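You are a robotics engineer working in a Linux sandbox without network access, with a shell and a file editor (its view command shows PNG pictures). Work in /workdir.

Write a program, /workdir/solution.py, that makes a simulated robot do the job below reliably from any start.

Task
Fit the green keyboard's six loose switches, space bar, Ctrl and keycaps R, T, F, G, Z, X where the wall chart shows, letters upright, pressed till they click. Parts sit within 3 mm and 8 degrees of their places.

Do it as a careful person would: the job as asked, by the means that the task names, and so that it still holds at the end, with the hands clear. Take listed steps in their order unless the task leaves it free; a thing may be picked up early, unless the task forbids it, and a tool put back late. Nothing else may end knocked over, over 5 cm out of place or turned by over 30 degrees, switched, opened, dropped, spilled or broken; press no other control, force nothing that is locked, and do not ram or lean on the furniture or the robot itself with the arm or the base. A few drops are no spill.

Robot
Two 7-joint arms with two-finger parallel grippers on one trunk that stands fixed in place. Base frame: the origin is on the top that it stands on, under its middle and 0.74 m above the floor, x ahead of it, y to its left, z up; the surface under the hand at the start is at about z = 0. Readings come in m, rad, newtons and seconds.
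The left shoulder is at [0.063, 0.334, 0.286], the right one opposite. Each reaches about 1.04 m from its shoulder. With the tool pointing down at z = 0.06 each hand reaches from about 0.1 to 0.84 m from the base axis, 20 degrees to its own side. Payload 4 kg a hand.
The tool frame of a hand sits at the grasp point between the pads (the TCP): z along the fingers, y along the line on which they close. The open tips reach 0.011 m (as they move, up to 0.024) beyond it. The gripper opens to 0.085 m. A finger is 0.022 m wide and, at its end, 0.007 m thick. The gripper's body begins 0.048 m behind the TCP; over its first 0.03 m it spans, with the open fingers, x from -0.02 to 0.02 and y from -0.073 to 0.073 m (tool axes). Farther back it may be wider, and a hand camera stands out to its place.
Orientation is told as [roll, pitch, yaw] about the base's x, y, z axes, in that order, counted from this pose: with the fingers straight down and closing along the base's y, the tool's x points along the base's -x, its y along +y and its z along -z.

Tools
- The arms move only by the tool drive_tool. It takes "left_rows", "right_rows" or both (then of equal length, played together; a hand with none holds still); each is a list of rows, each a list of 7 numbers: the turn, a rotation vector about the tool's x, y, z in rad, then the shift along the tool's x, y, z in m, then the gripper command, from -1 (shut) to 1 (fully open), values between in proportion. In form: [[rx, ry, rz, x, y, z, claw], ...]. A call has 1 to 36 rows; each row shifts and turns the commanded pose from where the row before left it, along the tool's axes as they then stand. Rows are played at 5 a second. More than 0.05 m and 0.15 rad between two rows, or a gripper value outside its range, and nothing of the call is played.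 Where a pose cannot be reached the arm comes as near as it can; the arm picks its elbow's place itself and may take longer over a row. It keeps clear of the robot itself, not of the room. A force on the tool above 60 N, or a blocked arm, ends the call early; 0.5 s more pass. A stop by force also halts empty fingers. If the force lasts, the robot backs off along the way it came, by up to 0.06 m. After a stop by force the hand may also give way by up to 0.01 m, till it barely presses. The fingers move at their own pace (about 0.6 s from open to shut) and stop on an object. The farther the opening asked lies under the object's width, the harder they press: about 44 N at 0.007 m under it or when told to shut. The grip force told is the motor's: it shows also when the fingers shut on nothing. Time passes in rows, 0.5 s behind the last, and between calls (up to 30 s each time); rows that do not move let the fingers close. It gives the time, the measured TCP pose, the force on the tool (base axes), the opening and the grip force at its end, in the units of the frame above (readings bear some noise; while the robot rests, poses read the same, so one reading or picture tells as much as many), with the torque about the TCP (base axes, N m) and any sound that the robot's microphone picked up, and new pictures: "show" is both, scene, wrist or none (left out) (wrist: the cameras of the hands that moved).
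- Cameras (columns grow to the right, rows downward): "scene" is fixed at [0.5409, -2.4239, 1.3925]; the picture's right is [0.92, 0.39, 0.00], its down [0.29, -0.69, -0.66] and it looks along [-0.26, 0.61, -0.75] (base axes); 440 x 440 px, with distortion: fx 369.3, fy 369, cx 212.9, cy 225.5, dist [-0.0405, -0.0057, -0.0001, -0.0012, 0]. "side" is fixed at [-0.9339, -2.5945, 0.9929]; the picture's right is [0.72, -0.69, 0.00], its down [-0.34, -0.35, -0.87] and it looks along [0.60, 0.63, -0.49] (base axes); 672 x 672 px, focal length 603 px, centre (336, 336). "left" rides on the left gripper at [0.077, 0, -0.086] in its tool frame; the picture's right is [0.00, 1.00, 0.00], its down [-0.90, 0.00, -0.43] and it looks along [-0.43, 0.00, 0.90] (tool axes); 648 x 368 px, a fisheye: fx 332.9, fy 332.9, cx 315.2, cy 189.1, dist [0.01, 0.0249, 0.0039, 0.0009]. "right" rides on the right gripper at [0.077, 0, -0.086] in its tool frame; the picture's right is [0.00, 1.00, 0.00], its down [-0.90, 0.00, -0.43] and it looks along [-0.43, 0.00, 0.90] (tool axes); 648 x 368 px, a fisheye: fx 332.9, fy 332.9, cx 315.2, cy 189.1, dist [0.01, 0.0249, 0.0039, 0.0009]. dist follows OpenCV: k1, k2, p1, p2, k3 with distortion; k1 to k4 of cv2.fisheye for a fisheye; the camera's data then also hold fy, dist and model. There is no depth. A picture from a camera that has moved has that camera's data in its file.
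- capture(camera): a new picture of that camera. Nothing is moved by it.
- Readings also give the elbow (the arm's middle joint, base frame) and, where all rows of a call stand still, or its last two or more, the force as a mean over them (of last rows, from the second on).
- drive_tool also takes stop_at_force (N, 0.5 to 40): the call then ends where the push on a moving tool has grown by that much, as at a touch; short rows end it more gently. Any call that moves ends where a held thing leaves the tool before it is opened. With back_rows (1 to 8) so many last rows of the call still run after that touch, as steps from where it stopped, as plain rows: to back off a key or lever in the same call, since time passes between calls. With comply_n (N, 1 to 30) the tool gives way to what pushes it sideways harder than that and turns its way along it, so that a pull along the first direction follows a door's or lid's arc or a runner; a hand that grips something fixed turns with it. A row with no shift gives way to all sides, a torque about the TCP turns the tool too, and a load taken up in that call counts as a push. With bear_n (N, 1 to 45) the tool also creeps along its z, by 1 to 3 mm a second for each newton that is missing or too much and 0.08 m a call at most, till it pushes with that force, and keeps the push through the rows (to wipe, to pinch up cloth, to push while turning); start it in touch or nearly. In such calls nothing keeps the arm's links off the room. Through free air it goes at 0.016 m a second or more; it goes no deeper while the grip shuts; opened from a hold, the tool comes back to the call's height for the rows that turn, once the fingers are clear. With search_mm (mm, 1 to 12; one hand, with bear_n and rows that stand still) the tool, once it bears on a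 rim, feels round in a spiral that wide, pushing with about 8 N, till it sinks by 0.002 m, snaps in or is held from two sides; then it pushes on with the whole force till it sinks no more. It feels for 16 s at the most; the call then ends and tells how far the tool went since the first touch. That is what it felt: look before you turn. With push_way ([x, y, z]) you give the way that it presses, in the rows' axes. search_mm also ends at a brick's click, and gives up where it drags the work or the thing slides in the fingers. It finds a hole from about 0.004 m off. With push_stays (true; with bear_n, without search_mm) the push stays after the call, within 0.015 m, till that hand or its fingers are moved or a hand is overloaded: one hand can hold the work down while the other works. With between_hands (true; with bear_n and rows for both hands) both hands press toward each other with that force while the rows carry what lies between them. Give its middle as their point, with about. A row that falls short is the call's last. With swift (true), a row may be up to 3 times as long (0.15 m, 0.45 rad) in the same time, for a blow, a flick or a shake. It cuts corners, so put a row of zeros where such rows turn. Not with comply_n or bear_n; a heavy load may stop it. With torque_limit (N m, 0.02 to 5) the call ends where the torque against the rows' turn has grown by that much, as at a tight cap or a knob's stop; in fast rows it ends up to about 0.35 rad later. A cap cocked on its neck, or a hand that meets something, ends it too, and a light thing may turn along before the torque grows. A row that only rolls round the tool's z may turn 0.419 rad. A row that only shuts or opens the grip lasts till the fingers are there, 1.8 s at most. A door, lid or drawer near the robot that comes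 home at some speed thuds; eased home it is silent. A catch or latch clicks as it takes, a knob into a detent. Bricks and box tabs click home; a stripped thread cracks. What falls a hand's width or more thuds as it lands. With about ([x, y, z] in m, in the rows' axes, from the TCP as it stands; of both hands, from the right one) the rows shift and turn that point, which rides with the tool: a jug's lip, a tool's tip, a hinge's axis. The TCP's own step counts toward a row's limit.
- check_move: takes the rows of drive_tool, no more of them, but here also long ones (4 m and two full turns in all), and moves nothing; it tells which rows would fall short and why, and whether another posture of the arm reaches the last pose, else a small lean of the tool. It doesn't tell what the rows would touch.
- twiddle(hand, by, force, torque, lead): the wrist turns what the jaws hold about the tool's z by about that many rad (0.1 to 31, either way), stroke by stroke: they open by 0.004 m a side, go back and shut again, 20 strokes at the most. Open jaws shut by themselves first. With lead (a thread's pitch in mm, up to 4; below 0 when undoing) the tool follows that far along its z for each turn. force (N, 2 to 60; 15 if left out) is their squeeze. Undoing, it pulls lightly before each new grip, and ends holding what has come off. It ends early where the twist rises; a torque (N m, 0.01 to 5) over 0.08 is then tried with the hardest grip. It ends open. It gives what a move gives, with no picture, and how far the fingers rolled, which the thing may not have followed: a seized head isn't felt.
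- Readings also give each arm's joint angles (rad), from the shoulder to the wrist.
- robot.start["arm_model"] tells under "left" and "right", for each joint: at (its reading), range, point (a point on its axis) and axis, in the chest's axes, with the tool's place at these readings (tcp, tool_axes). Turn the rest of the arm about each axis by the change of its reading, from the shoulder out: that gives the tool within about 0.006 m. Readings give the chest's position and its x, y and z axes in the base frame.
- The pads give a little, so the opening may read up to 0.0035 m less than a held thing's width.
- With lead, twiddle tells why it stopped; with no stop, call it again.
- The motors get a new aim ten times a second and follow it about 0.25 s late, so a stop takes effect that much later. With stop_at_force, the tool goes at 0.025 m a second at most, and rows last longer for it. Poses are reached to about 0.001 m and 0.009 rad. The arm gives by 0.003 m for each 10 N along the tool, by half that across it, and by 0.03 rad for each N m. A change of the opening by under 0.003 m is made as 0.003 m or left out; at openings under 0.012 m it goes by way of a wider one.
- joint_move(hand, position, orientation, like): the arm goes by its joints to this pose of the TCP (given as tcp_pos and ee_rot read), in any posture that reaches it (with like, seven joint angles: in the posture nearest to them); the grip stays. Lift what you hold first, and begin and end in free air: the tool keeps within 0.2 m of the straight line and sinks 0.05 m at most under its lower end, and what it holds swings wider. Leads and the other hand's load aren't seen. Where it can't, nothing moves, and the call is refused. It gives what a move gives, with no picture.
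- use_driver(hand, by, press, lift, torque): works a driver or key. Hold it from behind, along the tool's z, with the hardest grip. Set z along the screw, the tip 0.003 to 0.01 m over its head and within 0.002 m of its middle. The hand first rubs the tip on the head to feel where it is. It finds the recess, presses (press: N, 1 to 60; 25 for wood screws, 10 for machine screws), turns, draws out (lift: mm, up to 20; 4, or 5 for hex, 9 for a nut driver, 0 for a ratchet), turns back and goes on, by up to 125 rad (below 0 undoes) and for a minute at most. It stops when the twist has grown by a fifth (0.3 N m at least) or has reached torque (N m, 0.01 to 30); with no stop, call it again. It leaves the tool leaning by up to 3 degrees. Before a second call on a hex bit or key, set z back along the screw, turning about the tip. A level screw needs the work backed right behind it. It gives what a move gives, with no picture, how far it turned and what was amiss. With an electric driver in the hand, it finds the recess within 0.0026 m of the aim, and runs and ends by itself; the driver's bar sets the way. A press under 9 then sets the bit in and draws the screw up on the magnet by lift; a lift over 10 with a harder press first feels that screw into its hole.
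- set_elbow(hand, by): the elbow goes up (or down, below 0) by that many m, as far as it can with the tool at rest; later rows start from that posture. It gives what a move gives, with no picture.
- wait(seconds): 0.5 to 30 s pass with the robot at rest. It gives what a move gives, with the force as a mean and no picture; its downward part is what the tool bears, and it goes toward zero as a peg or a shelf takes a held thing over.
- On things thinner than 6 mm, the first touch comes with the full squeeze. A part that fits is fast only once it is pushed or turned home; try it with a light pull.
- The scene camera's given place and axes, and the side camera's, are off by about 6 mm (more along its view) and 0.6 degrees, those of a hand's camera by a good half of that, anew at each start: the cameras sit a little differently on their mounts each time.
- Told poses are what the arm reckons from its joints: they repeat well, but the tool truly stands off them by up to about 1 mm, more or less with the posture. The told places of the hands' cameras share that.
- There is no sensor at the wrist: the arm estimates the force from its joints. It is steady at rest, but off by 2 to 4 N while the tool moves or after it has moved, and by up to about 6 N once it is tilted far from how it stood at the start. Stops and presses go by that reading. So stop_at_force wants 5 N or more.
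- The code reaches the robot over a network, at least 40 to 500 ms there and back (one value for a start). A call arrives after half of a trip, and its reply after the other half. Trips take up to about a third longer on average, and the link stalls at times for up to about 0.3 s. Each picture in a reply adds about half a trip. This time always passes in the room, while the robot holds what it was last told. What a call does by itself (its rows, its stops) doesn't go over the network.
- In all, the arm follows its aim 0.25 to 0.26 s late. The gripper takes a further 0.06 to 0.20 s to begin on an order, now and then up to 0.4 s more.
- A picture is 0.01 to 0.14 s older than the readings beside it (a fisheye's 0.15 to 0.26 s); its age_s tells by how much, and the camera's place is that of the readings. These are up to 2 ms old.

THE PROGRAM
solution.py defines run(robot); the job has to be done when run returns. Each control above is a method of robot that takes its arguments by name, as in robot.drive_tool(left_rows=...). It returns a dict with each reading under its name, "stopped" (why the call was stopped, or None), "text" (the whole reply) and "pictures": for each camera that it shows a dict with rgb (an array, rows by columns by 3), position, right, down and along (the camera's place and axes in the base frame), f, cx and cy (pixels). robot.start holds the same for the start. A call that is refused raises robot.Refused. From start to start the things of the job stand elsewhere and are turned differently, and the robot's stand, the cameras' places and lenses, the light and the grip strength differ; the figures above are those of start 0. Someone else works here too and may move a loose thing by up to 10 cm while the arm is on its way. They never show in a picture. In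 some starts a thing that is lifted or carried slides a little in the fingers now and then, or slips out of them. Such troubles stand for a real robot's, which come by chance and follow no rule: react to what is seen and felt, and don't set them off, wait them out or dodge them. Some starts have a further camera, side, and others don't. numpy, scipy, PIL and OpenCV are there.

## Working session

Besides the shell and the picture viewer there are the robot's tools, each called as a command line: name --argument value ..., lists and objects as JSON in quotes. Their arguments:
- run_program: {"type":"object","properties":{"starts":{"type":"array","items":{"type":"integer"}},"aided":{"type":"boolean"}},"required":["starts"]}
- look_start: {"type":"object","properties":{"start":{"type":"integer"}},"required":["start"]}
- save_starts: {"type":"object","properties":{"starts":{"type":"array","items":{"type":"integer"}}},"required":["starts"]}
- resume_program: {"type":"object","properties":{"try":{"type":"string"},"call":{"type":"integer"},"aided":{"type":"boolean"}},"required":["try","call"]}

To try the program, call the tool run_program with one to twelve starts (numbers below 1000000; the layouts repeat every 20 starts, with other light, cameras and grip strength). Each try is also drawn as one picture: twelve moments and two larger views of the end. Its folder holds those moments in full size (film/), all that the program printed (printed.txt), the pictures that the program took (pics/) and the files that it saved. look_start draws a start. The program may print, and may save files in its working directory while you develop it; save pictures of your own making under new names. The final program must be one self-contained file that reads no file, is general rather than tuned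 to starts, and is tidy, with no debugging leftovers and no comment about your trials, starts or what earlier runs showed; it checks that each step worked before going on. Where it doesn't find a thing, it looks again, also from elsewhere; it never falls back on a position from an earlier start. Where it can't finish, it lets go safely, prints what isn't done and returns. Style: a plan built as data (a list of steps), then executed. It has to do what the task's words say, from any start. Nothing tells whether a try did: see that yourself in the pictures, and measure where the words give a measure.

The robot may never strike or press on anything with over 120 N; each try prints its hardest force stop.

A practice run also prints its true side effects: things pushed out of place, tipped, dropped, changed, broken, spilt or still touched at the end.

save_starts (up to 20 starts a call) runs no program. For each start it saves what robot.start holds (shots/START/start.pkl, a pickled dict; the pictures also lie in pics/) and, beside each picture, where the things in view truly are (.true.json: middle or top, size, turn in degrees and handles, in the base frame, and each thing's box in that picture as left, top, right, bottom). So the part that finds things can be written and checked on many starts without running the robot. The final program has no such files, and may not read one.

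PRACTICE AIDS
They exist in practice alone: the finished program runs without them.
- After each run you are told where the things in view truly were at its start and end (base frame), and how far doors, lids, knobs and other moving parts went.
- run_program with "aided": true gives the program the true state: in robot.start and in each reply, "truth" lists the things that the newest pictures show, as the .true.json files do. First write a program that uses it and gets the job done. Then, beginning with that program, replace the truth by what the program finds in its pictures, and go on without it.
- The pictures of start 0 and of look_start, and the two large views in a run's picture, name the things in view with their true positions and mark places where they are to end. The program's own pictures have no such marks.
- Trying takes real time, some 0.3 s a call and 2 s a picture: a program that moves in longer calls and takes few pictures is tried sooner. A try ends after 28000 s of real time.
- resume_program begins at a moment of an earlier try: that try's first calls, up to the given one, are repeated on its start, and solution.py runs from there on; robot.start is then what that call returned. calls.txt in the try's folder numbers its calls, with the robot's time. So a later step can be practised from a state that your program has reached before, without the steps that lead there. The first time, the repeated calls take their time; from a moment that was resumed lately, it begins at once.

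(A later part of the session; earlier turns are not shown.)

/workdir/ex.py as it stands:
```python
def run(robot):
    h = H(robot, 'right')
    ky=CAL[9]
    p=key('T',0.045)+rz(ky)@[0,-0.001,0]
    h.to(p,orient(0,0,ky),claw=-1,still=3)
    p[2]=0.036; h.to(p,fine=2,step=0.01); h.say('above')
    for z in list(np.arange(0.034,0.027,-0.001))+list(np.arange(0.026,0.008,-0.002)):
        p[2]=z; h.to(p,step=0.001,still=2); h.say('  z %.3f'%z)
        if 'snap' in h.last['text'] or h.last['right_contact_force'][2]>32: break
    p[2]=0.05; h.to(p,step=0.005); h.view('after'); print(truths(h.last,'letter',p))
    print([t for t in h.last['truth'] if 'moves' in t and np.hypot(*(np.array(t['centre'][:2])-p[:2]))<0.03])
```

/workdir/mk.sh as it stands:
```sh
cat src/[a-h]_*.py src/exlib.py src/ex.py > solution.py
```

```bash
cd /workdir && sed -n 1,330p src/f_job.py
```

```text
# ---------------------------------------------------------------- the job

CHART_POSES = ((0.44, 0.06, 0.39), (0.44, -0.06, 0.42), (0.44, 0.18, 0.36), (0.36, 0.06, 0.44))
SURVEY_PLACES = ((0.41, -0.2), (0.25, -0.2), (0.25, 0.17), (0.41, 0.17))
SURVEY_HEIGHT = 0.16
EMPTY_SOCKETS = np.array([0, -0.09, 0])      # their middle, in the keyboard's frame
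# Over the empty sockets: the fingertips' place, and their yaw.
CALIBRATION_POSES = (((0.04, -0.03, 0.08), 0), ((0, 0, 0.03), 0.5), ((0, 0, 0.03), -0.8),
                     ((0, 0, 0.03), -2.0), ((0, 0, 0.03), -3.0))
OVERHEAD = np.array([55 * MM, 0, 0])         # from a point to the fingertips, with the camera above the point
TRIES = 8
TAPS = 16
ROLLS = 9


def face_of(kind):
    return "switch" if kind in COLOURS else kind


@dataclass
class Hold:
    """A part in the jaws: its pose relative to the hand, and its width between them."""
    kind: str
    top: np.ndarray
    yaw: float
    width: float


class Job:
    def __init__(self, robot):
        self.robot, self.arm = robot, Arm(robot, "right")
        self.keyboard = Keyboard()
        self.chart, self.tints, self.hold = {}, None, None
        self.loose = []                      # parts that stand upright on the table or in a tray
        self.before = []                     # views of the present part's way, from before it was moved
        self.trail = []                      # where the present part has been since it was first touched

    # ------------------------------------------------------------ getting ready

    def park_left_hand(self):
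        left = Arm(self.robot, "left")
        left.set_jaws(0)
        yaw = 1.0 + 0.4 * left.read("joint angles")[6]
        left.play(left.rows(np.array([0.3, left.tip[1], 0.33])) + left.rows(np.array([0.2, 0.6, 0.33]), yaw))

    def read_chart(self):
        self.arm.set_jaws(0)
        for place in CHART_POSES:
            self.chart = read_chart(self.arm.look(self.arm.rows(np.array(place), (0, -1.4, 0))), self.keyboard.sockets)
            if self.chart:
                return
        raise Trouble("the wall chart is not made out")

    def survey(self, places=SURVEY_PLACES):
        self.arm.set_jaws(0)
        return [self.arm.look(self.arm.travel(at_height(place, SURVEY_HEIGHT), 0, SURVEY_HEIGHT)) for place in places]

    def find_keyboard(self, views):
        """Find the keyboard in some views, then look at it from above; gives that view."""
        arm, keyboard = self.arm, self.keyboard
        _, centre, yaw = keyboard.match(views, np.array([0.3, 0.05, 0]), 0.25, np.arange(-0.6, 0.61, 0.06))
        view = arm.look(arm.travel(centre + spin(yaw) @ [0.03, 0, 0.13], yaw))
        score, centre, yaw = keyboard.match([view], centre, 0.05, yaw + np.arange(-5, 6) * 0.02)
        note('kb', score, mm(centre), yaw)
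        if score < 0.12:
            raise Trouble("the keyboard is not found")
        keyboard.centre, keyboard.yaw = centre, yaw
        return view

    def study_table(self):
        arm, keyboard = self.arm, self.keyboard
        overview = self.survey()
        self.tints = table_tints(overview)
        views = [self.find_keyboard(overview)]
        views += [arm.look(arm.rows(keyboard.to_base(EMPTY_SOCKETS + place), keyboard.yaw + yaw))
                  for place, yaw in CALIBRATION_POSES]
        plate = keyboard.to_base(EMPTY_SOCKETS + 9 * MM * UP)
        arm.play(arm.travel(plate, keyboard.yaw, plate[2] + 0.02))
        keyboard.centre[2] = self.touch(at_height(plate, PLATE))
        if abs(keyboard.centre[2] - PLATE) > 1.9 * MM:
            keyboard.centre[2] = PLATE
            raise Trouble("the keyboard's plate is not felt where it was seen")
        arm.mount_error = calibrate(views, keyboard)
        note('cal', mm(arm.mount_error), mm(keyboard.centre, 2), keyboard.yaw); np.save('cal.npy', [*arm.mount_error, *keyboard.centre, keyboard.yaw])
        self.note_parts([view.correct(arm.mount_error) for view in overview])

    # ------------------------------------------------------------ finding parts

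    def note_parts(self, views):
        seen = []
        for view in views:
            seen += spot_small_parts(view, 14 * MM, lambda point: not self.keyboard.covers(point), self.tints)
            seen += spot_green_parts(view, KEYCAP.height, self.keyboard, self.tints)
        self.loose = []
        for part in sorted(seen, key=lambda part: -part.score):
            if all(apart(part.top, other.top) > 9 * MM for other in self.loose):
                self.loose.append(part)
        note('loose', ' '.join(part.kind for part in self.loose))

    def look_down_on(self, point):
        """A close view with the camera above a point."""
        self.arm.set_jaws(9 * MM)
        for height, yaw in product((SAFE_HEIGHT, 0.08, 0.12, 0.18), (0.0, -0.6, -1.2)):
            tip = at_height(point + spin(yaw) @ OVERHEAD, height)
            if within_reach(tip, yaw):
                return self.arm.look(self.arm.travel(tip, yaw, height))
        raise Trouble("the camera cannot be brought over the part")

    def recognise(self, view, part, reach, within=0.6):
        """The same part in another view, or None."""
        if part.kind == "Space":
            found = fit_outline(view, part, greenness, (reach, 2 * MM, 1.5 * MM))
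        else:
            found = identify(view, part.top, [face_of(part.kind)], reach, part.yaw, within)
        return found if is_sure(found) else None

    def find(self, kind):
        """Look closely at a loose part of a kind; gives the part and the view."""
        for attempt in range(2):
            if attempt:
                self.note_parts(self.survey())
            alike = [part for part in self.loose if face_of(part.kind) == face_of(kind)]
            while alike:
                guess = min(alike, key=lambda part: (part.kind != kind, apart(part.top, (self.trail or [0 * UP])[-1])))
                view = self.look_down_on(guess.top)
                part = self.recognise(view, guess, 5 * MM)
                note(' seen', guess.kind, part and (part.kind, round(part.score, 2)))
                self.loose = [other for other in self.loose if other is not guess] + [part] * bool(part)
                alike = [other for other in alike if other is not guess]
                if part and part.kind == kind:
                    return part, view
        raise Trouble(f"no loose {kind} is to be seen")

    def surroundings(self, view, point):
        """Boxes for what is under and near a point, and the yaw of the tray or keyboard there."""
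        tray = find_tray(view, point)
        near = spot_small_parts(view, 14 * MM, lambda other: 9 * MM < apart(other, point) < 0.06
                                and not self.keyboard.covers(other), self.tints)
        boxes = [box for other in near for box in part_box(other)] + [Box(0 * UP, 0, (9, 9))]
        if tray:
            boxes += tray_boxes(tray)
        if self.keyboard.covers(point, 0.04):
            boxes += keyboard_boxes(self.keyboard, point)
        return boxes, (tray or self.keyboard).yaw

    def bare_spot(self, kind, near, suits=lambda spot: apart(spot, SHOULDER) > 0.35):
        """A place on the table with room for a part and the fingers around it."""
        views = self.survey(SURVEY_PLACES[:2])
        self.before += views
        points = patch(np.array([0.32, -0.18, 0]), 0, 0.27, 0.19, 2 * MM)
        for radius in (72 * MM, 66 * MM) if kind == "Space" else (60 * MM, 40 * MM):
            for spot in sorted(bare_spots(views, points, radius, self.tints), key=lambda spot: apart(spot, near)):
                if apart(spot, SHOULDER) > 0.28 and (suits(spot) or radius < 70 * MM and kind == "Space"):
                    return spot
        raise Trouble("there is no bare place on the table")

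    # ------------------------------------------------------------ picking up

    def grasp_yaws(self, part, key):
        """Yaws of the hand that suit both the part and its place, best first."""
        quarters = {"Space": (-1, 1, -3), "Ctrl": (-2, -1, 0, -3)}.get(part.kind, (0, -1, -2, -3))
        yaws = []
        for quarter in quarters:
            turn = quarter * np.pi / 2
            if wrist_allows(self.keyboard.key(key), self.keyboard.yaw + turn) or part.kind == "Space":
                yaws += [yaw for yaw in wrap(part.yaw + turn) - np.array([0, 2 * np.pi]) if wrist_allows(part.top, yaw)]
        if not yaws:
            raise Trouble(f"the wrist cannot turn to the {part.kind}")
        return yaws[:2]

    def touch(self, top):
        """Feel for the height of a top with the fingertips."""
        self.arm.move(top + 2.5 * MM * UP, step=0.01, rest=0)
        self.arm.move(top - 2.5 * MM * UP, step=2 * MM)
        return self.arm.tip[2]

    def note_way(self, start, end):
        """Look along the way that a part is going to be carried, to know it should the part fall."""
        count = int(np.ceil(np.linalg.norm((end - start)[:2] / [0.09, 0.18])))
        self.before += [self.look_down_on(point) for point in np.linspace(end, start, count, endpoint=False)]

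    def pick_up(self, kind, key):
        arm = self.arm
        part, view = self.find(kind)
        if not self.trail:
            self.before = [view]
            self.note_way(part.top, self.keyboard.key(key))
        if not within_reach(part.top, bearing(part.top) - np.pi):
            self.fetch(part)
            part, view = self.find(kind)
        boxes, square = self.surroundings(view, part.top)
        part.top = view.on_level(part.top, ground(part.top, boxes) + SHAPES[kind].height)
        if kind in COLOURS:
            part.yaw = square + wrap(part.yaw - square, np.pi / 2)
        poses = plan_grasp(part, self.grasp_yaws(part, key), boxes, square)
        view = arm.look(arm.travel(part.top + 30 * MM * UP, poses[0].turn[0]))
        again = self.recognise(view, part, 3 * MM) if kind != "Space" else part
        if not again:
            raise Trouble(f"the {kind} is no longer where it was")
        self.take_over(part)
        height = self.touch(again.top)
        if abs(height - part.top[2]) > 1.9 * MM:
            note(' felt', mm(height - part.top[2]))
            raise Trouble(f"the {kind} is not felt where it was seen")
        shift = (view.on_level(again.top, height) if kind != "Space" else at_height(part.top, height)) - part.top
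        note(' pick', kind, 'seen-shift', mm(shift), 'turn', np.degrees(poses[0].turn - [part.yaw, 0, 0]).round(), 'clear', mm([pose.clearance(boxes) for pose in poses]))
        poses = [replace(pose, tip=pose.tip + shift, top=pose.top + shift) for pose in poses]
        self.close_on(poses)
        self.hold = Hold(kind, arm.axes.T @ (poses[-1].top - arm.tip), part.yaw - poses[0].turn[0], poses[-1].width)
        arm.move(poses[-1].tip + 8 * MM * UP, step=4 * MM, rest=0)

    def take_over(self, part):
        """From here on the part may be moved."""
        self.loose = [other for other in self.loose if other is not part]
        self.trail.append(part.top)

    def close_on(self, poses):
        """Go in through the poses of a grasp and squeeze; checks that the part is between the jaws."""
        arm, entry, grasp = self.arm, poses[0], poses[-1]
        start = entry.tip - (entry.top[2] - entry.tip[2] + 3 * MM) * attitude(*entry.turn)[:, 2]
        arm.move(start + 2 * MM * UP, rest=0)
        arm.set_jaws(entry.opening)
        arm.move(start + 2 * MM * UP, entry.turn, rest=2)
        arm.settle(start)
        clear = arm.lower_to(entry.tip)
        note('  in', mm(arm.axes.T @ (arm.tip - entry.tip)), arm.read("contact_force")[2])
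        if clear:
            arm.jaws(entry.opening - 3 * MM, 2)
        if clear and grasp is not entry:
            arm.move(at_height(grasp.tip, entry.tip[2]), [grasp.turn[0], *entry.turn[1:]], step=MM, rest=0)
            arm.move(at_height(grasp.tip, entry.tip[2]), grasp.turn, rest=0)
            clear = arm.lower_to(grasp.tip)
            note('  in2', mm(arm.axes.T @ (arm.tip - grasp.tip)), arm.read("contact_force")[2], mm(arm.opening))
        if not clear:
            raise Trouble("something is in the fingers' way")
        arm.jaws(grasp.width - 3 * MM, 3)
        note('  shut', mm(arm.axes.T @ (arm.tip - grasp.tip)), mm(arm.opening), arm.read("grip_force"))
        if abs(arm.opening - grasp.width) > 1.5 * MM or not arm.grips():
            raise Trouble("the jaws did not close on the part")

    # ------------------------------------------------------------ moving parts about on the table

    def grab(self, grasp, height=SAFE_HEIGHT):
        """Take hold of something whose place and width are only roughly known, and lift it a little."""
        arm = self.arm
        arm.set_jaws(grasp.opening)
        above = at_height(grasp.tip, max(grasp.tip[2], grasp.top[2]) + 8 * MM)
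        arm.play(arm.travel(above, grasp.turn, max(height, above[2])), 0)
        arm.settle(above, tolerance=0.6 * MM)
        arm.feel_down(grasp.tip[2])
        held = arm.squeeze()
        note('  grab', mm(arm.tip - grasp.tip), np.degrees(grasp.turn).round(), mm(grasp.opening), mm(arm.opening), held)
        if not held:
            raise Trouble("the jaws closed on nothing")
        arm.move(arm.aim + 6 * MM * UP, step=4 * MM, rest=0)

    def set_down(self, tip, turn, height=SAFE_HEIGHT):
        """Let what the jaws hold down onto the table; `tip` is as low as the fingertips may go."""
        arm = self.arm
        above = at_height(tip, min(height, tip[2] + 16 * MM))
        arm.play(arm.travel(above, turn, height), 0)
        arm.settle(above, tolerance=MM)
        self.trail.append(tip)
        arm.feel_down(tip[2])
        note('  down', mm(arm.tip - tip), arm.grips())
        self.let_go(8 * MM)

    def let_go(self, spare=4 * MM):
        self.arm.jaws(self.arm.opening + spare)
        self.hold = None
        self.arm.move(self.arm.aim + 12 * MM * UP, step=5 * MM, rest=0)

    def fetch(self, part):
        """Move a part from near the shoulder, where the hand has to lean, to where it can come straight down."""
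        grasp = plan_fetch(part)
        lead = grasp.tip - at_height(part.top, 0)
        spot = self.bare_spot(part.kind, part.top, lambda spot: within_reach(spot + lead, grasp.turn))
        note(' fetch', mm(part.top), np.degrees(grasp.turn).round(), mm(spot))
        self.take_over(part)
        self.grab(grasp)
        self.set_down(spot + lead, grasp.turn, grasp.tip[2] + 16 * MM)
        self.loose.append(replace(part, top=at_height(spot, part.top[2])))

    def stand_up(self, kind, spot):
        """Roll a part on the bare table over one edge after another until it stands upright."""
        forward = bearing(spot) - 1.25       # the yaw at which the wrist can lean farthest
        onward = forward - np.pi / 2         # where a roll leaves the side that lay below
        for _ in range(ROLLS):
            view = self.look_down_on(spot)
            middle, yaw, oblong, pale_side = lump_on_table(view, spot, self.tints)
            top = view.on_level(middle, SHAPES[kind].height)
            part = self.recognise(view, Part(kind, top, yaw), 5 * MM, np.pi)
            note('  lump', mm(middle), round(yaw, 2), mm(oblong), round(pale_side, 2), part and (part.kind, round(part.score, 2)), T(self, spot))
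            if part:
                return self.loose.append(part)
            if kind == "Space":
                break
            if kind in COLOURS:
                heading = pale_side + wrap(yaw - pale_side, np.pi / 2)
            else:
                heading = onward + wrap(yaw - onward, np.pi if oblong > 3 * MM else np.pi / 2)
            yaw = onward + wrap(heading - onward, np.pi)
            self.grab(Grasp(at_height(middle, 2 * MM), full_turn(yaw), top, 0, 32 * MM), 25 * MM)
            self.set_down(at_height(spot, 2 * MM), forward - np.pi * (np.cos(yaw - heading) < 0), 8 * MM)
            self.grab(Grasp(leaned_tip(spot, forward, LEANS[1]), np.array([forward, LEANS[1], 0]), top, 0, 28 * MM), 32 * MM)
            self.set_down(leaned_tip(spot, onward, LEANS[0]), [onward, LEANS[0], 0], 20 * MM)
        raise Trouble(f"the {kind} does not come to stand upright")

    def likeliest_change(self, kind):
        """Look again along the part's way; gives a guess of the part from what has changed there."""
        lost_at = self.trail[-1]
        options = [(0.2, Part(kind, lost_at, 0.0))]
        for before in sorted(self.before, key=lambda view: apart(view.tip - view.tool_axes @ -OVERHEAD, lost_at))[:3]:
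            self.arm.set_jaws(9 * MM)
            after = self.arm.look(self.arm.travel(before.tip, before.yaw, before.tip[2]))
            for middle, yaw, area in changed_spots(before, after):
                under = ground(patch(middle, 0, 6 * MM, 6 * MM, MM), keyboard_boxes(self.keyboard, middle)).max()
                middle = after.on_level(middle, under + 8 * MM)
                known = sum(apart(middle, place) < 10 * MM for place in self.trail[:-1])
                note('  change', mm(middle), round(yaw, 2), round(area * 1e6), known)
                options.append((0.3 * apart(middle, lost_at) + 0.1 * apart(middle, after.place) + 0.04 * known
                                - min(area / (16 * MM), 16 * MM), Part(kind, middle, yaw)))
        return min(options, key=lambda option: option[0])[1]

    def look_for(self, guess):
        """Look closely where a part may lie: the part if it is upright (else None), the height it lies on, boxes."""
        view = self.look_down_on(guess.top)
        boxes, _ = self.surroundings(view, guess.top)
```

```bash
cd /workdir && sed -n 330,560p src/f_job.py; cat src/exlib.py src/ex.py dev.py
```

```text
        boxes, _ = self.surroundings(view, guess.top)
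        support = ground(patch(guess.top, 0, 4 * MM, 4 * MM, MM), boxes).max()
        guess.top = at_height(guess.top, support + SHAPES[guess.kind].height)
        part = self.recognise(view, guess, 7 * MM, np.pi)
        note(' astray', mm(guess.top), part and (part.kind, round(part.score, 2), mm(part.top).tolist()), T(self, guess.top))
        if part and any(apart(part.top, other.top) < 5 * MM for other in self.loose):
            part = None
        return part, support, boxes

    def retrieve(self, kind, rough):
        """Find a part that has been touched or dropped, and leave it standing upright off the keyboard."""
        if not rough and not self.keyboard.covers(self.trail[-1], 0.01):
            part, support, _ = self.look_for(Part(kind, self.trail[-1], 0.0))
            if part and support <= TRAY_FLOOR:
                return self.loose.append(part)
        guess = self.likeliest_change(kind)
        part, support, boxes = self.look_for(guess)
        if part and support <= TRAY_FLOOR and not rough:
            return self.loose.append(part)
        guess = part or guess
        period = np.pi if kind == "Space" else np.pi / 2
        square = guess.yaw + np.pi / 2
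        yaws = square + np.arange(-36, 13) * np.pi / 12
        costs = np.abs(wrap(yaws - square, period)) * (30 if part or kind == "Space" else 3) * MM + 0.3 * MM * np.abs(yaws + 1)
        grasp = plan_salvage(guess, boxes, [(yaw, cost) for yaw, cost in zip(yaws, costs) if cost < 5 * MM and -3.3 < yaw < 0.7])
        spot = self.bare_spot(kind, guess.top)
        self.trail.append(guess.top)
        self.grab(grasp)
        self.set_down(at_height(spot, 2 * MM), bearing(spot) - 1.25)
        self.stand_up(kind, spot)

    def free_hand(self, kind):
        """After a trouble: put down what the jaws still hold, and raise them."""
        arm = self.arm
        if self.hold and arm.grips():
            spot = self.bare_spot(kind, arm.tip)
            self.set_down(at_height(spot, 2 * MM), bearing(spot) - 1.25)
        elif arm.grips():
            self.let_go()
        elif self.trail:
            self.trail.append(arm.tip)
        self.hold = None
        arm.move(at_height(arm.aim, max(arm.aim[2], SAFE_HEIGHT)), step=0.01, rest=0)

    # ------------------------------------------------------------ fitting

    def sight_keyboard(self, tip_of, yaw_of, marks):
        """Go to a pose given relative to the keyboard and measure the keyboard from there."""
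        arm, keyboard = self.arm, self.keyboard
        for attempt in range(3):
            view = arm.look(arm.travel(tip_of(), yaw_of(), tip_of()[2]))
            score, centre, _ = keyboard.match([view], keyboard.centre, 0.11, [keyboard.yaw])
            before = keyboard.centre
            if score > 0.1 and apart(centre, keyboard.centre) < 5 * MM and keyboard.refine(view, marks):
                note('  kb', round(score, 2), mm(keyboard.centre - before)[:2])
                return view
            note('  kb lost', round(score, 2), mm(centre - before))
            self.find_keyboard([arm.look(arm.travel(keyboard.to_base(np.array([0.03, 0, 0.18])), keyboard.yaw))])
        raise Trouble("the keyboard cannot be measured")

    def measure_hold(self, view):
        """Update where the part sits in the jaws; tells whether the light shows it well."""
        hold = self.hold
        if not self.arm.grips():
            raise Trouble(f"the {hold.kind} has left the jaws")
        part = Part(hold.kind, view.tip + view.tool_axes @ hold.top, view.yaw + hold.yaw)
        if hold.kind in COLOURS:
            part, enough = fit_outline(view, part, paleness, (3 * MM, MM, MM)), 0.93
        elif hold.kind == "Space":
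            part, enough = fit_outline(view, part, greenness, (4 * MM, 1.5 * MM)), 0.5
        else:
            part, enough = identify(view, part.top, [hold.kind], 4 * MM, part.yaw, 0.3), 0.6 if hold.kind == "Ctrl" else 0.75
        top = view.tool_axes.T @ (part.top - view.tip)
        note('  hold', mm(hold.top), mm(top), round(part.score, 2), round(wrap(part.yaw - view.yaw - hold.yaw), 3))
        shown = part.score > enough and abs(top[1]) < 1.5 * MM
        hold.top = top if shown else hold.top * [1, 0, 1]
        if hold.kind == "Space":
            hold.top[0] = 0
        return shown

    def carry_height(self, key):
        """Height of the fingertips at which the held part just clears what is on the keyboard along its way."""
        keyboard, hold = self.keyboard, self.hold
        way = np.linspace(self.arm.tip, keyboard.key(key), 30)
        over_caps = hold.kind not in COLOURS or any(
            apart(point, keyboard.key(name)) < 0.04 for point in way for name in keyboard.caps)
        return keyboard.centre[2] + (CAP_TOP if over_caps else STEM) + 4 * MM + SHAPES[hold.kind].height + hold.top[2]

    def bring_over(self, key, marks):
        """Carry the part to its key; gives the hand's yaw there and the way from the tips to the part's top."""
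        arm, keyboard, hold = self.arm, self.keyboard, self.hold
        period = np.pi if hold.kind == "Space" else 2 * np.pi
        turn = wrap(-hold.yaw + period / 2 - 0.5, period) - period / 2 + 0.5
        height = self.carry_height(key)
        aside = spin(turn) @ OVERHEAD * (key in ("Ctrl", "Space"))
        view = self.sight_keyboard(lambda: at_height(keyboard.to_base(KEYS[key] + aside), height),
                                   lambda: keyboard.yaw + turn, marks)
        for twist in (-0.8, 0.5, None):
            if self.measure_hold(view) or not twist:
                break
            view = arm.look(arm.rows(arm.aim, keyboard.yaw + turn + twist))
        yaw = keyboard.yaw + turn
        lead = attitude(yaw) @ hold.top
        arm.move(at_height(keyboard.key(key) - lead, height), yaw, step=0.02, rest=0)
        return yaw, lead

    def tap(self, point):
        """Lift the held switch and set it down lightly at a point, coming from one side; gives where it lands."""
        arm = self.arm
        arm.play(arm.rows(at_height(arm.aim, point[2] + 1.5 * MM)) + arm.rows(point + np.array([2, 2, 2]) * MM)
                 + arm.rows(point + 1.5 * MM * UP, step=1.5 * MM) + arm.rows(point - 1.8 * MM * UP, step=1.2 * MM))
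        if not arm.grips():
            raise Trouble("the switch has left the jaws")
        return arm.tip

    def insert_switch(self, key):
        """Tap the held switch on the plate, each time where the socket most likely is, until it sinks in."""
        arm, keyboard = self.arm, self.keyboard
        for attempt in range(2):
            yaw, lead = self.bring_over(key, keyboard.socket_edges)
            tip = keyboard.key(key, SWITCH.height) - lead
            arm.move(tip + 4 * MM * UP, step=0.015, rest=0)
            beside = tip + np.array([1.5, 1.5, 0]) * MM
            landed = self.tap(beside)
            slack, plate = at_height(beside - landed, 0), landed[2]
            # A switch that meets the plate early hangs lower in the jaws, so is farther from the slanted camera.
            tip = at_height(tip + 0.65 * (plate - tip[2]) * attitude(yaw)[:, 0], plate)
            out = [f'dz {mm(plate - beside[2])} slack {mm(slack)[:2]}']
            places = patch(np.zeros(3), 0, 2 * MM, 2 * MM, 0.1 * MM)
            likely = 1 / (1 + (np.linalg.norm(places, axis=-1) / (0.6 * MM)) ** 2) ** 2
            for tap in range(TAPS):
                target = tip + places.reshape(-1, 3)[cv2.blur(likely, (5, 5)).argmax()]
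                landed = self.tap(at_height(target + slack, plate))
                out.append(' '.join(map(str, mm(target - tip)[:2])) + '>' + ' '.join(map(str, mm(landed - tip))))
                if landed[2] < plate - 0.75 * MM:
                    note('  sunk', tap + 1, '|'.join(out))
                    return self.let_go()
                plate = max(plate, landed[2])
                slack = np.clip(slack + 0.5 * at_height(target - landed, 0), -2.5 * MM, 2.5 * MM)
                likely[np.all(np.abs(tip + places - landed)[..., :2] < 0.25 * MM, -1)] *= 0.15
            note('  not sunk', '|'.join(out))
        raise Trouble(f"the switch does not sink into the socket of {key}")

    def set_keycap(self, key):
        """Let the held keycap down onto its stem, the fingers staying above the keycaps around it."""
        arm, keyboard = self.arm, self.keyboard
        yaw, lead = self.bring_over(key, keyboard.stem_offsets)
        tip = keyboard.key(key, CAP_TOP + MM) - lead
        if key in LETTERS:
            tip[2] = keyboard.centre[2] + CAP_TOP + 0.7 * MM
        arm.settle(tip + 2 * MM * UP)
        arm.move(tip, step=MM)
        note('  set', mm(arm.tip - tip), arm.read("contact_force")[2])
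        self.let_go()

    def sits_on(self, view, kind, key):
        """Whether a view shows the part on its key, upright and in place."""
        keyboard = self.keyboard
        place = Part(kind, keyboard.key(key, HOUSING + MM if kind in COLOURS else CAP_TOP), keyboard.yaw)
        part = self.recognise(view, place, 3 * MM)
        note('  on key', part and (part.kind, round(part.score, 2), mm(keyboard.to_own(part.top) - KEYS[key])[:2].tolist(), float(round(np.degrees(part.yaw - place.yaw), 1))))
        return bool(part) and apart(part.top, place.top) < 2 * MM and abs(wrap(part.yaw - place.yaw)) < 0.1

    def inspect(self, kind, key):
        keyboard = self.keyboard
        self.arm.set_jaws(0)
        view = self.sight_keyboard(lambda: at_height(keyboard.to_base(KEYS[key] + OVERHEAD), SAFE_HEIGHT),
                                   lambda: keyboard.yaw,
                                   keyboard.socket_edges if kind in COLOURS else keyboard.stem_offsets)
        return self.sits_on(view, kind, key)

    def press(self, kind, key):
        """Press with the shut fingers, which stay off the neighbours, until the part snaps in."""
        arm, keyboard = self.arm, self.keyboard
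        crosswise = kind in COLOURS or key in ("Space", "Ctrl", "X")
        aside = {"Home": (0, 1), "R": (2, 0), "T": (2, 0), "F": (-2, 0), "G": (-2, 0), "Z": (-2, 0), "X": (0, -2)}
        above, seated = (STEM + 4 * MM, HOUSING) if kind in COLOURS else (CAP_TOP + 4 * MM, CAP_TOP - 3 * MM)
        tip = keyboard.to_base(KEYS[key] + [*np.multiply(aside.get(key, (0, 0)), MM), above])
        arm.set_jaws(0)
        arm.play(arm.travel(tip + 5 * MM * UP, keyboard.yaw - crosswise * np.pi / 2), 0)
        arm.settle(tip)
        arm.heard = ""
        out = []
        for overtravel in np.array([2, 5, 7, 9, 11, 13]) * MM:
            arm.move(at_height(tip, keyboard.centre[2] + seated - overtravel), step=2 * MM)
            out.append((float(mm(arm.tip[2] - keyboard.centre[2])), float(arm.read("contact_force")[2])))
            if "snap" in arm.heard:
                break
        note('  press', arm.heard, out)
        arm.move(tip, step=4 * MM, rest=0)
        if "snap" not in arm.heard:
            raise Trouble(f"{key} did not click home")

    def fit(self, kind, key):
        """Fit one part; each try goes on from where the one before has left it."""
        keyboard = self.keyboard
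        self.trail, placed = [], False
        for attempt in range(TRIES):
            try:
                if attempt:
                    self.free_hand(kind)
                if not (placed and self.inspect(kind, key)):
                    placed = False
                    if self.trail:
                        self.retrieve(kind, attempt % 3 == 0)
                    self.pick_up(kind, key)
                    (self.insert_switch if kind in COLOURS else self.set_keycap)(key)
                    placed = True
                    if not self.inspect(kind, key):
                        raise Trouble(f"the {kind} does not sit on {key}")
                self.press(kind, key)
                return keyboard.sockets.discard(key) if kind in COLOURS else keyboard.caps.add(key)
            except Trouble as trouble:
                note('TROUBLE', trouble, mm(self.arm.tip)); print(key, str(trouble)[:70])
                reason = trouble
        self.free_hand(kind)
        raise reason
def mm(x,d=1): return np.round(np.array(x)*1e3,d)
LOG=[]
def note(*a):
    LOG.append(f'#{PICS[0]} '+' '.join(map(str,a))); open('log.txt','w').write('\n'.join(LOG)+'\n')
PICS=[-1]
_look=Arm.look
def _counted(self,rows=()):
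    v=_look(self,rows); PICS[0]+=1; return v
Arm.look=_counted
TRACE=[]
def trace(arm):
    if arm.side!='right': return
    odd=[l[:200] for l in arm.reply['text'].splitlines() if not l.startswith(('left','right_','chest','time','heard','picture'))]
    TRACE.append(f"{arm.reply['time']} #{PICS[0]} tip {mm(arm.tip)} turn {np.round(arm.turn,2)} el {np.round(arm.read('elbow'),2)} q {np.round(arm.read('joint angles'),2)} w {mm(arm.opening)} {odd or ''}")
    if len(TRACE)%10==0 or odd: open('trace.txt','w').write('\n'.join(TRACE)+'\n')
def T(job,near,r=0.035):
    return [(t['name'][:5],mm(t['centre'],0).tolist(),t.get('yaw'),t.get('tilt')) for t in job.arm.reply.get('truth',[]) if t.get('tilt') is not None and apart(t['centre'],near)<r]
def run(robot):
    job=Job(robot); job.park_left_hand(); job.read_chart(); job.study_table()
    plan=[(c,k) for k,c in job.chart.items()]+[(k,k) for k in ('Space','Ctrl',*LETTERS)]
    for kind,key in plan:
        note('==',kind,key,job.arm.reply['time'])
        try: job.fit(kind,key)
        except Trouble as e: note('FAILED',e); print('FAILED',key)
    job.arm.play(job.arm.travel(np.array([0.35,0,0.2]),0))
import sys,glob,json,cv2,numpy as np,importlib
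np.set_printoptions(precision=2,suppress=True,linewidth=160)
for f in sorted(glob.glob('/workdir/src/[a-h]_*.py')): exec(compile(open(f).read(),f,'exec'))
exec(open("/workdir/src/exlib.py").read())
def note(*a): print(*a)
def load(f):
    j=json.load(open(f.replace('.png','.json'))); j['rgb']=cv2.imread(f)[...,::-1].copy(); return j
def pics(run): return [f for f in sorted(glob.glob(f'/workdir/runs/{run}/pics/*_right.png')) if '000_' not in f]
def views(run,err=np.zeros(6)): return [View(load(f),err) for f in pics(run)]
def save(img,f='/workdir/v/a.png'): cv2.imwrite(f,np.clip(img,0,255).astype(np.uint8)[...,::-1] if img.ndim==3 else np.clip(img,0,255).astype(np.uint8))
def gam(im,g=0.7): return 255*(np.maximum(im,0)/np.percentile(im,99.5))**g
def grid(ims,cols):
    ims=[np.dstack([i]*3) if i.ndim==2 else i for i in ims]
    h=max(i.shape[0] for i in ims)+2; w=max(i.shape[1] for i in ims)+2; W=np.zeros((h*-(-len(ims)//cols),w*cols,3),np.float32)
    for k,i in enumerate(ims): W[k//cols*h:k//cols*h+i.shape[0],k%cols*w:k%cols*w+i.shape[1]]=i
    return W
def truth(layout):
    T={}
    for f in glob.glob(f'/workdir/shots/{layout%20}/pics/*.true.json'):
        for t in json.load(open(f))['things']: T[(t['name'],tuple(t['centre']))]=t
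    return list(T.values())
def cal(run):
    V=views(run); kb=Keyboard()
    x=np.load(f'/workdir/runs/{run}/cal.npy'); kb.centre,kb.yaw=x[6:9],x[9]
    return [v.correct(x[:6]) for v in V],kb
def inhand(v,half=0.016,step=0.0001): return v.sample(patch(v.tip+0.003*UP,v.yaw,half,half,step))
```

```bash
cd /workdir && sh mk.sh && python -c "import solution"
```

```text
(no output)
```

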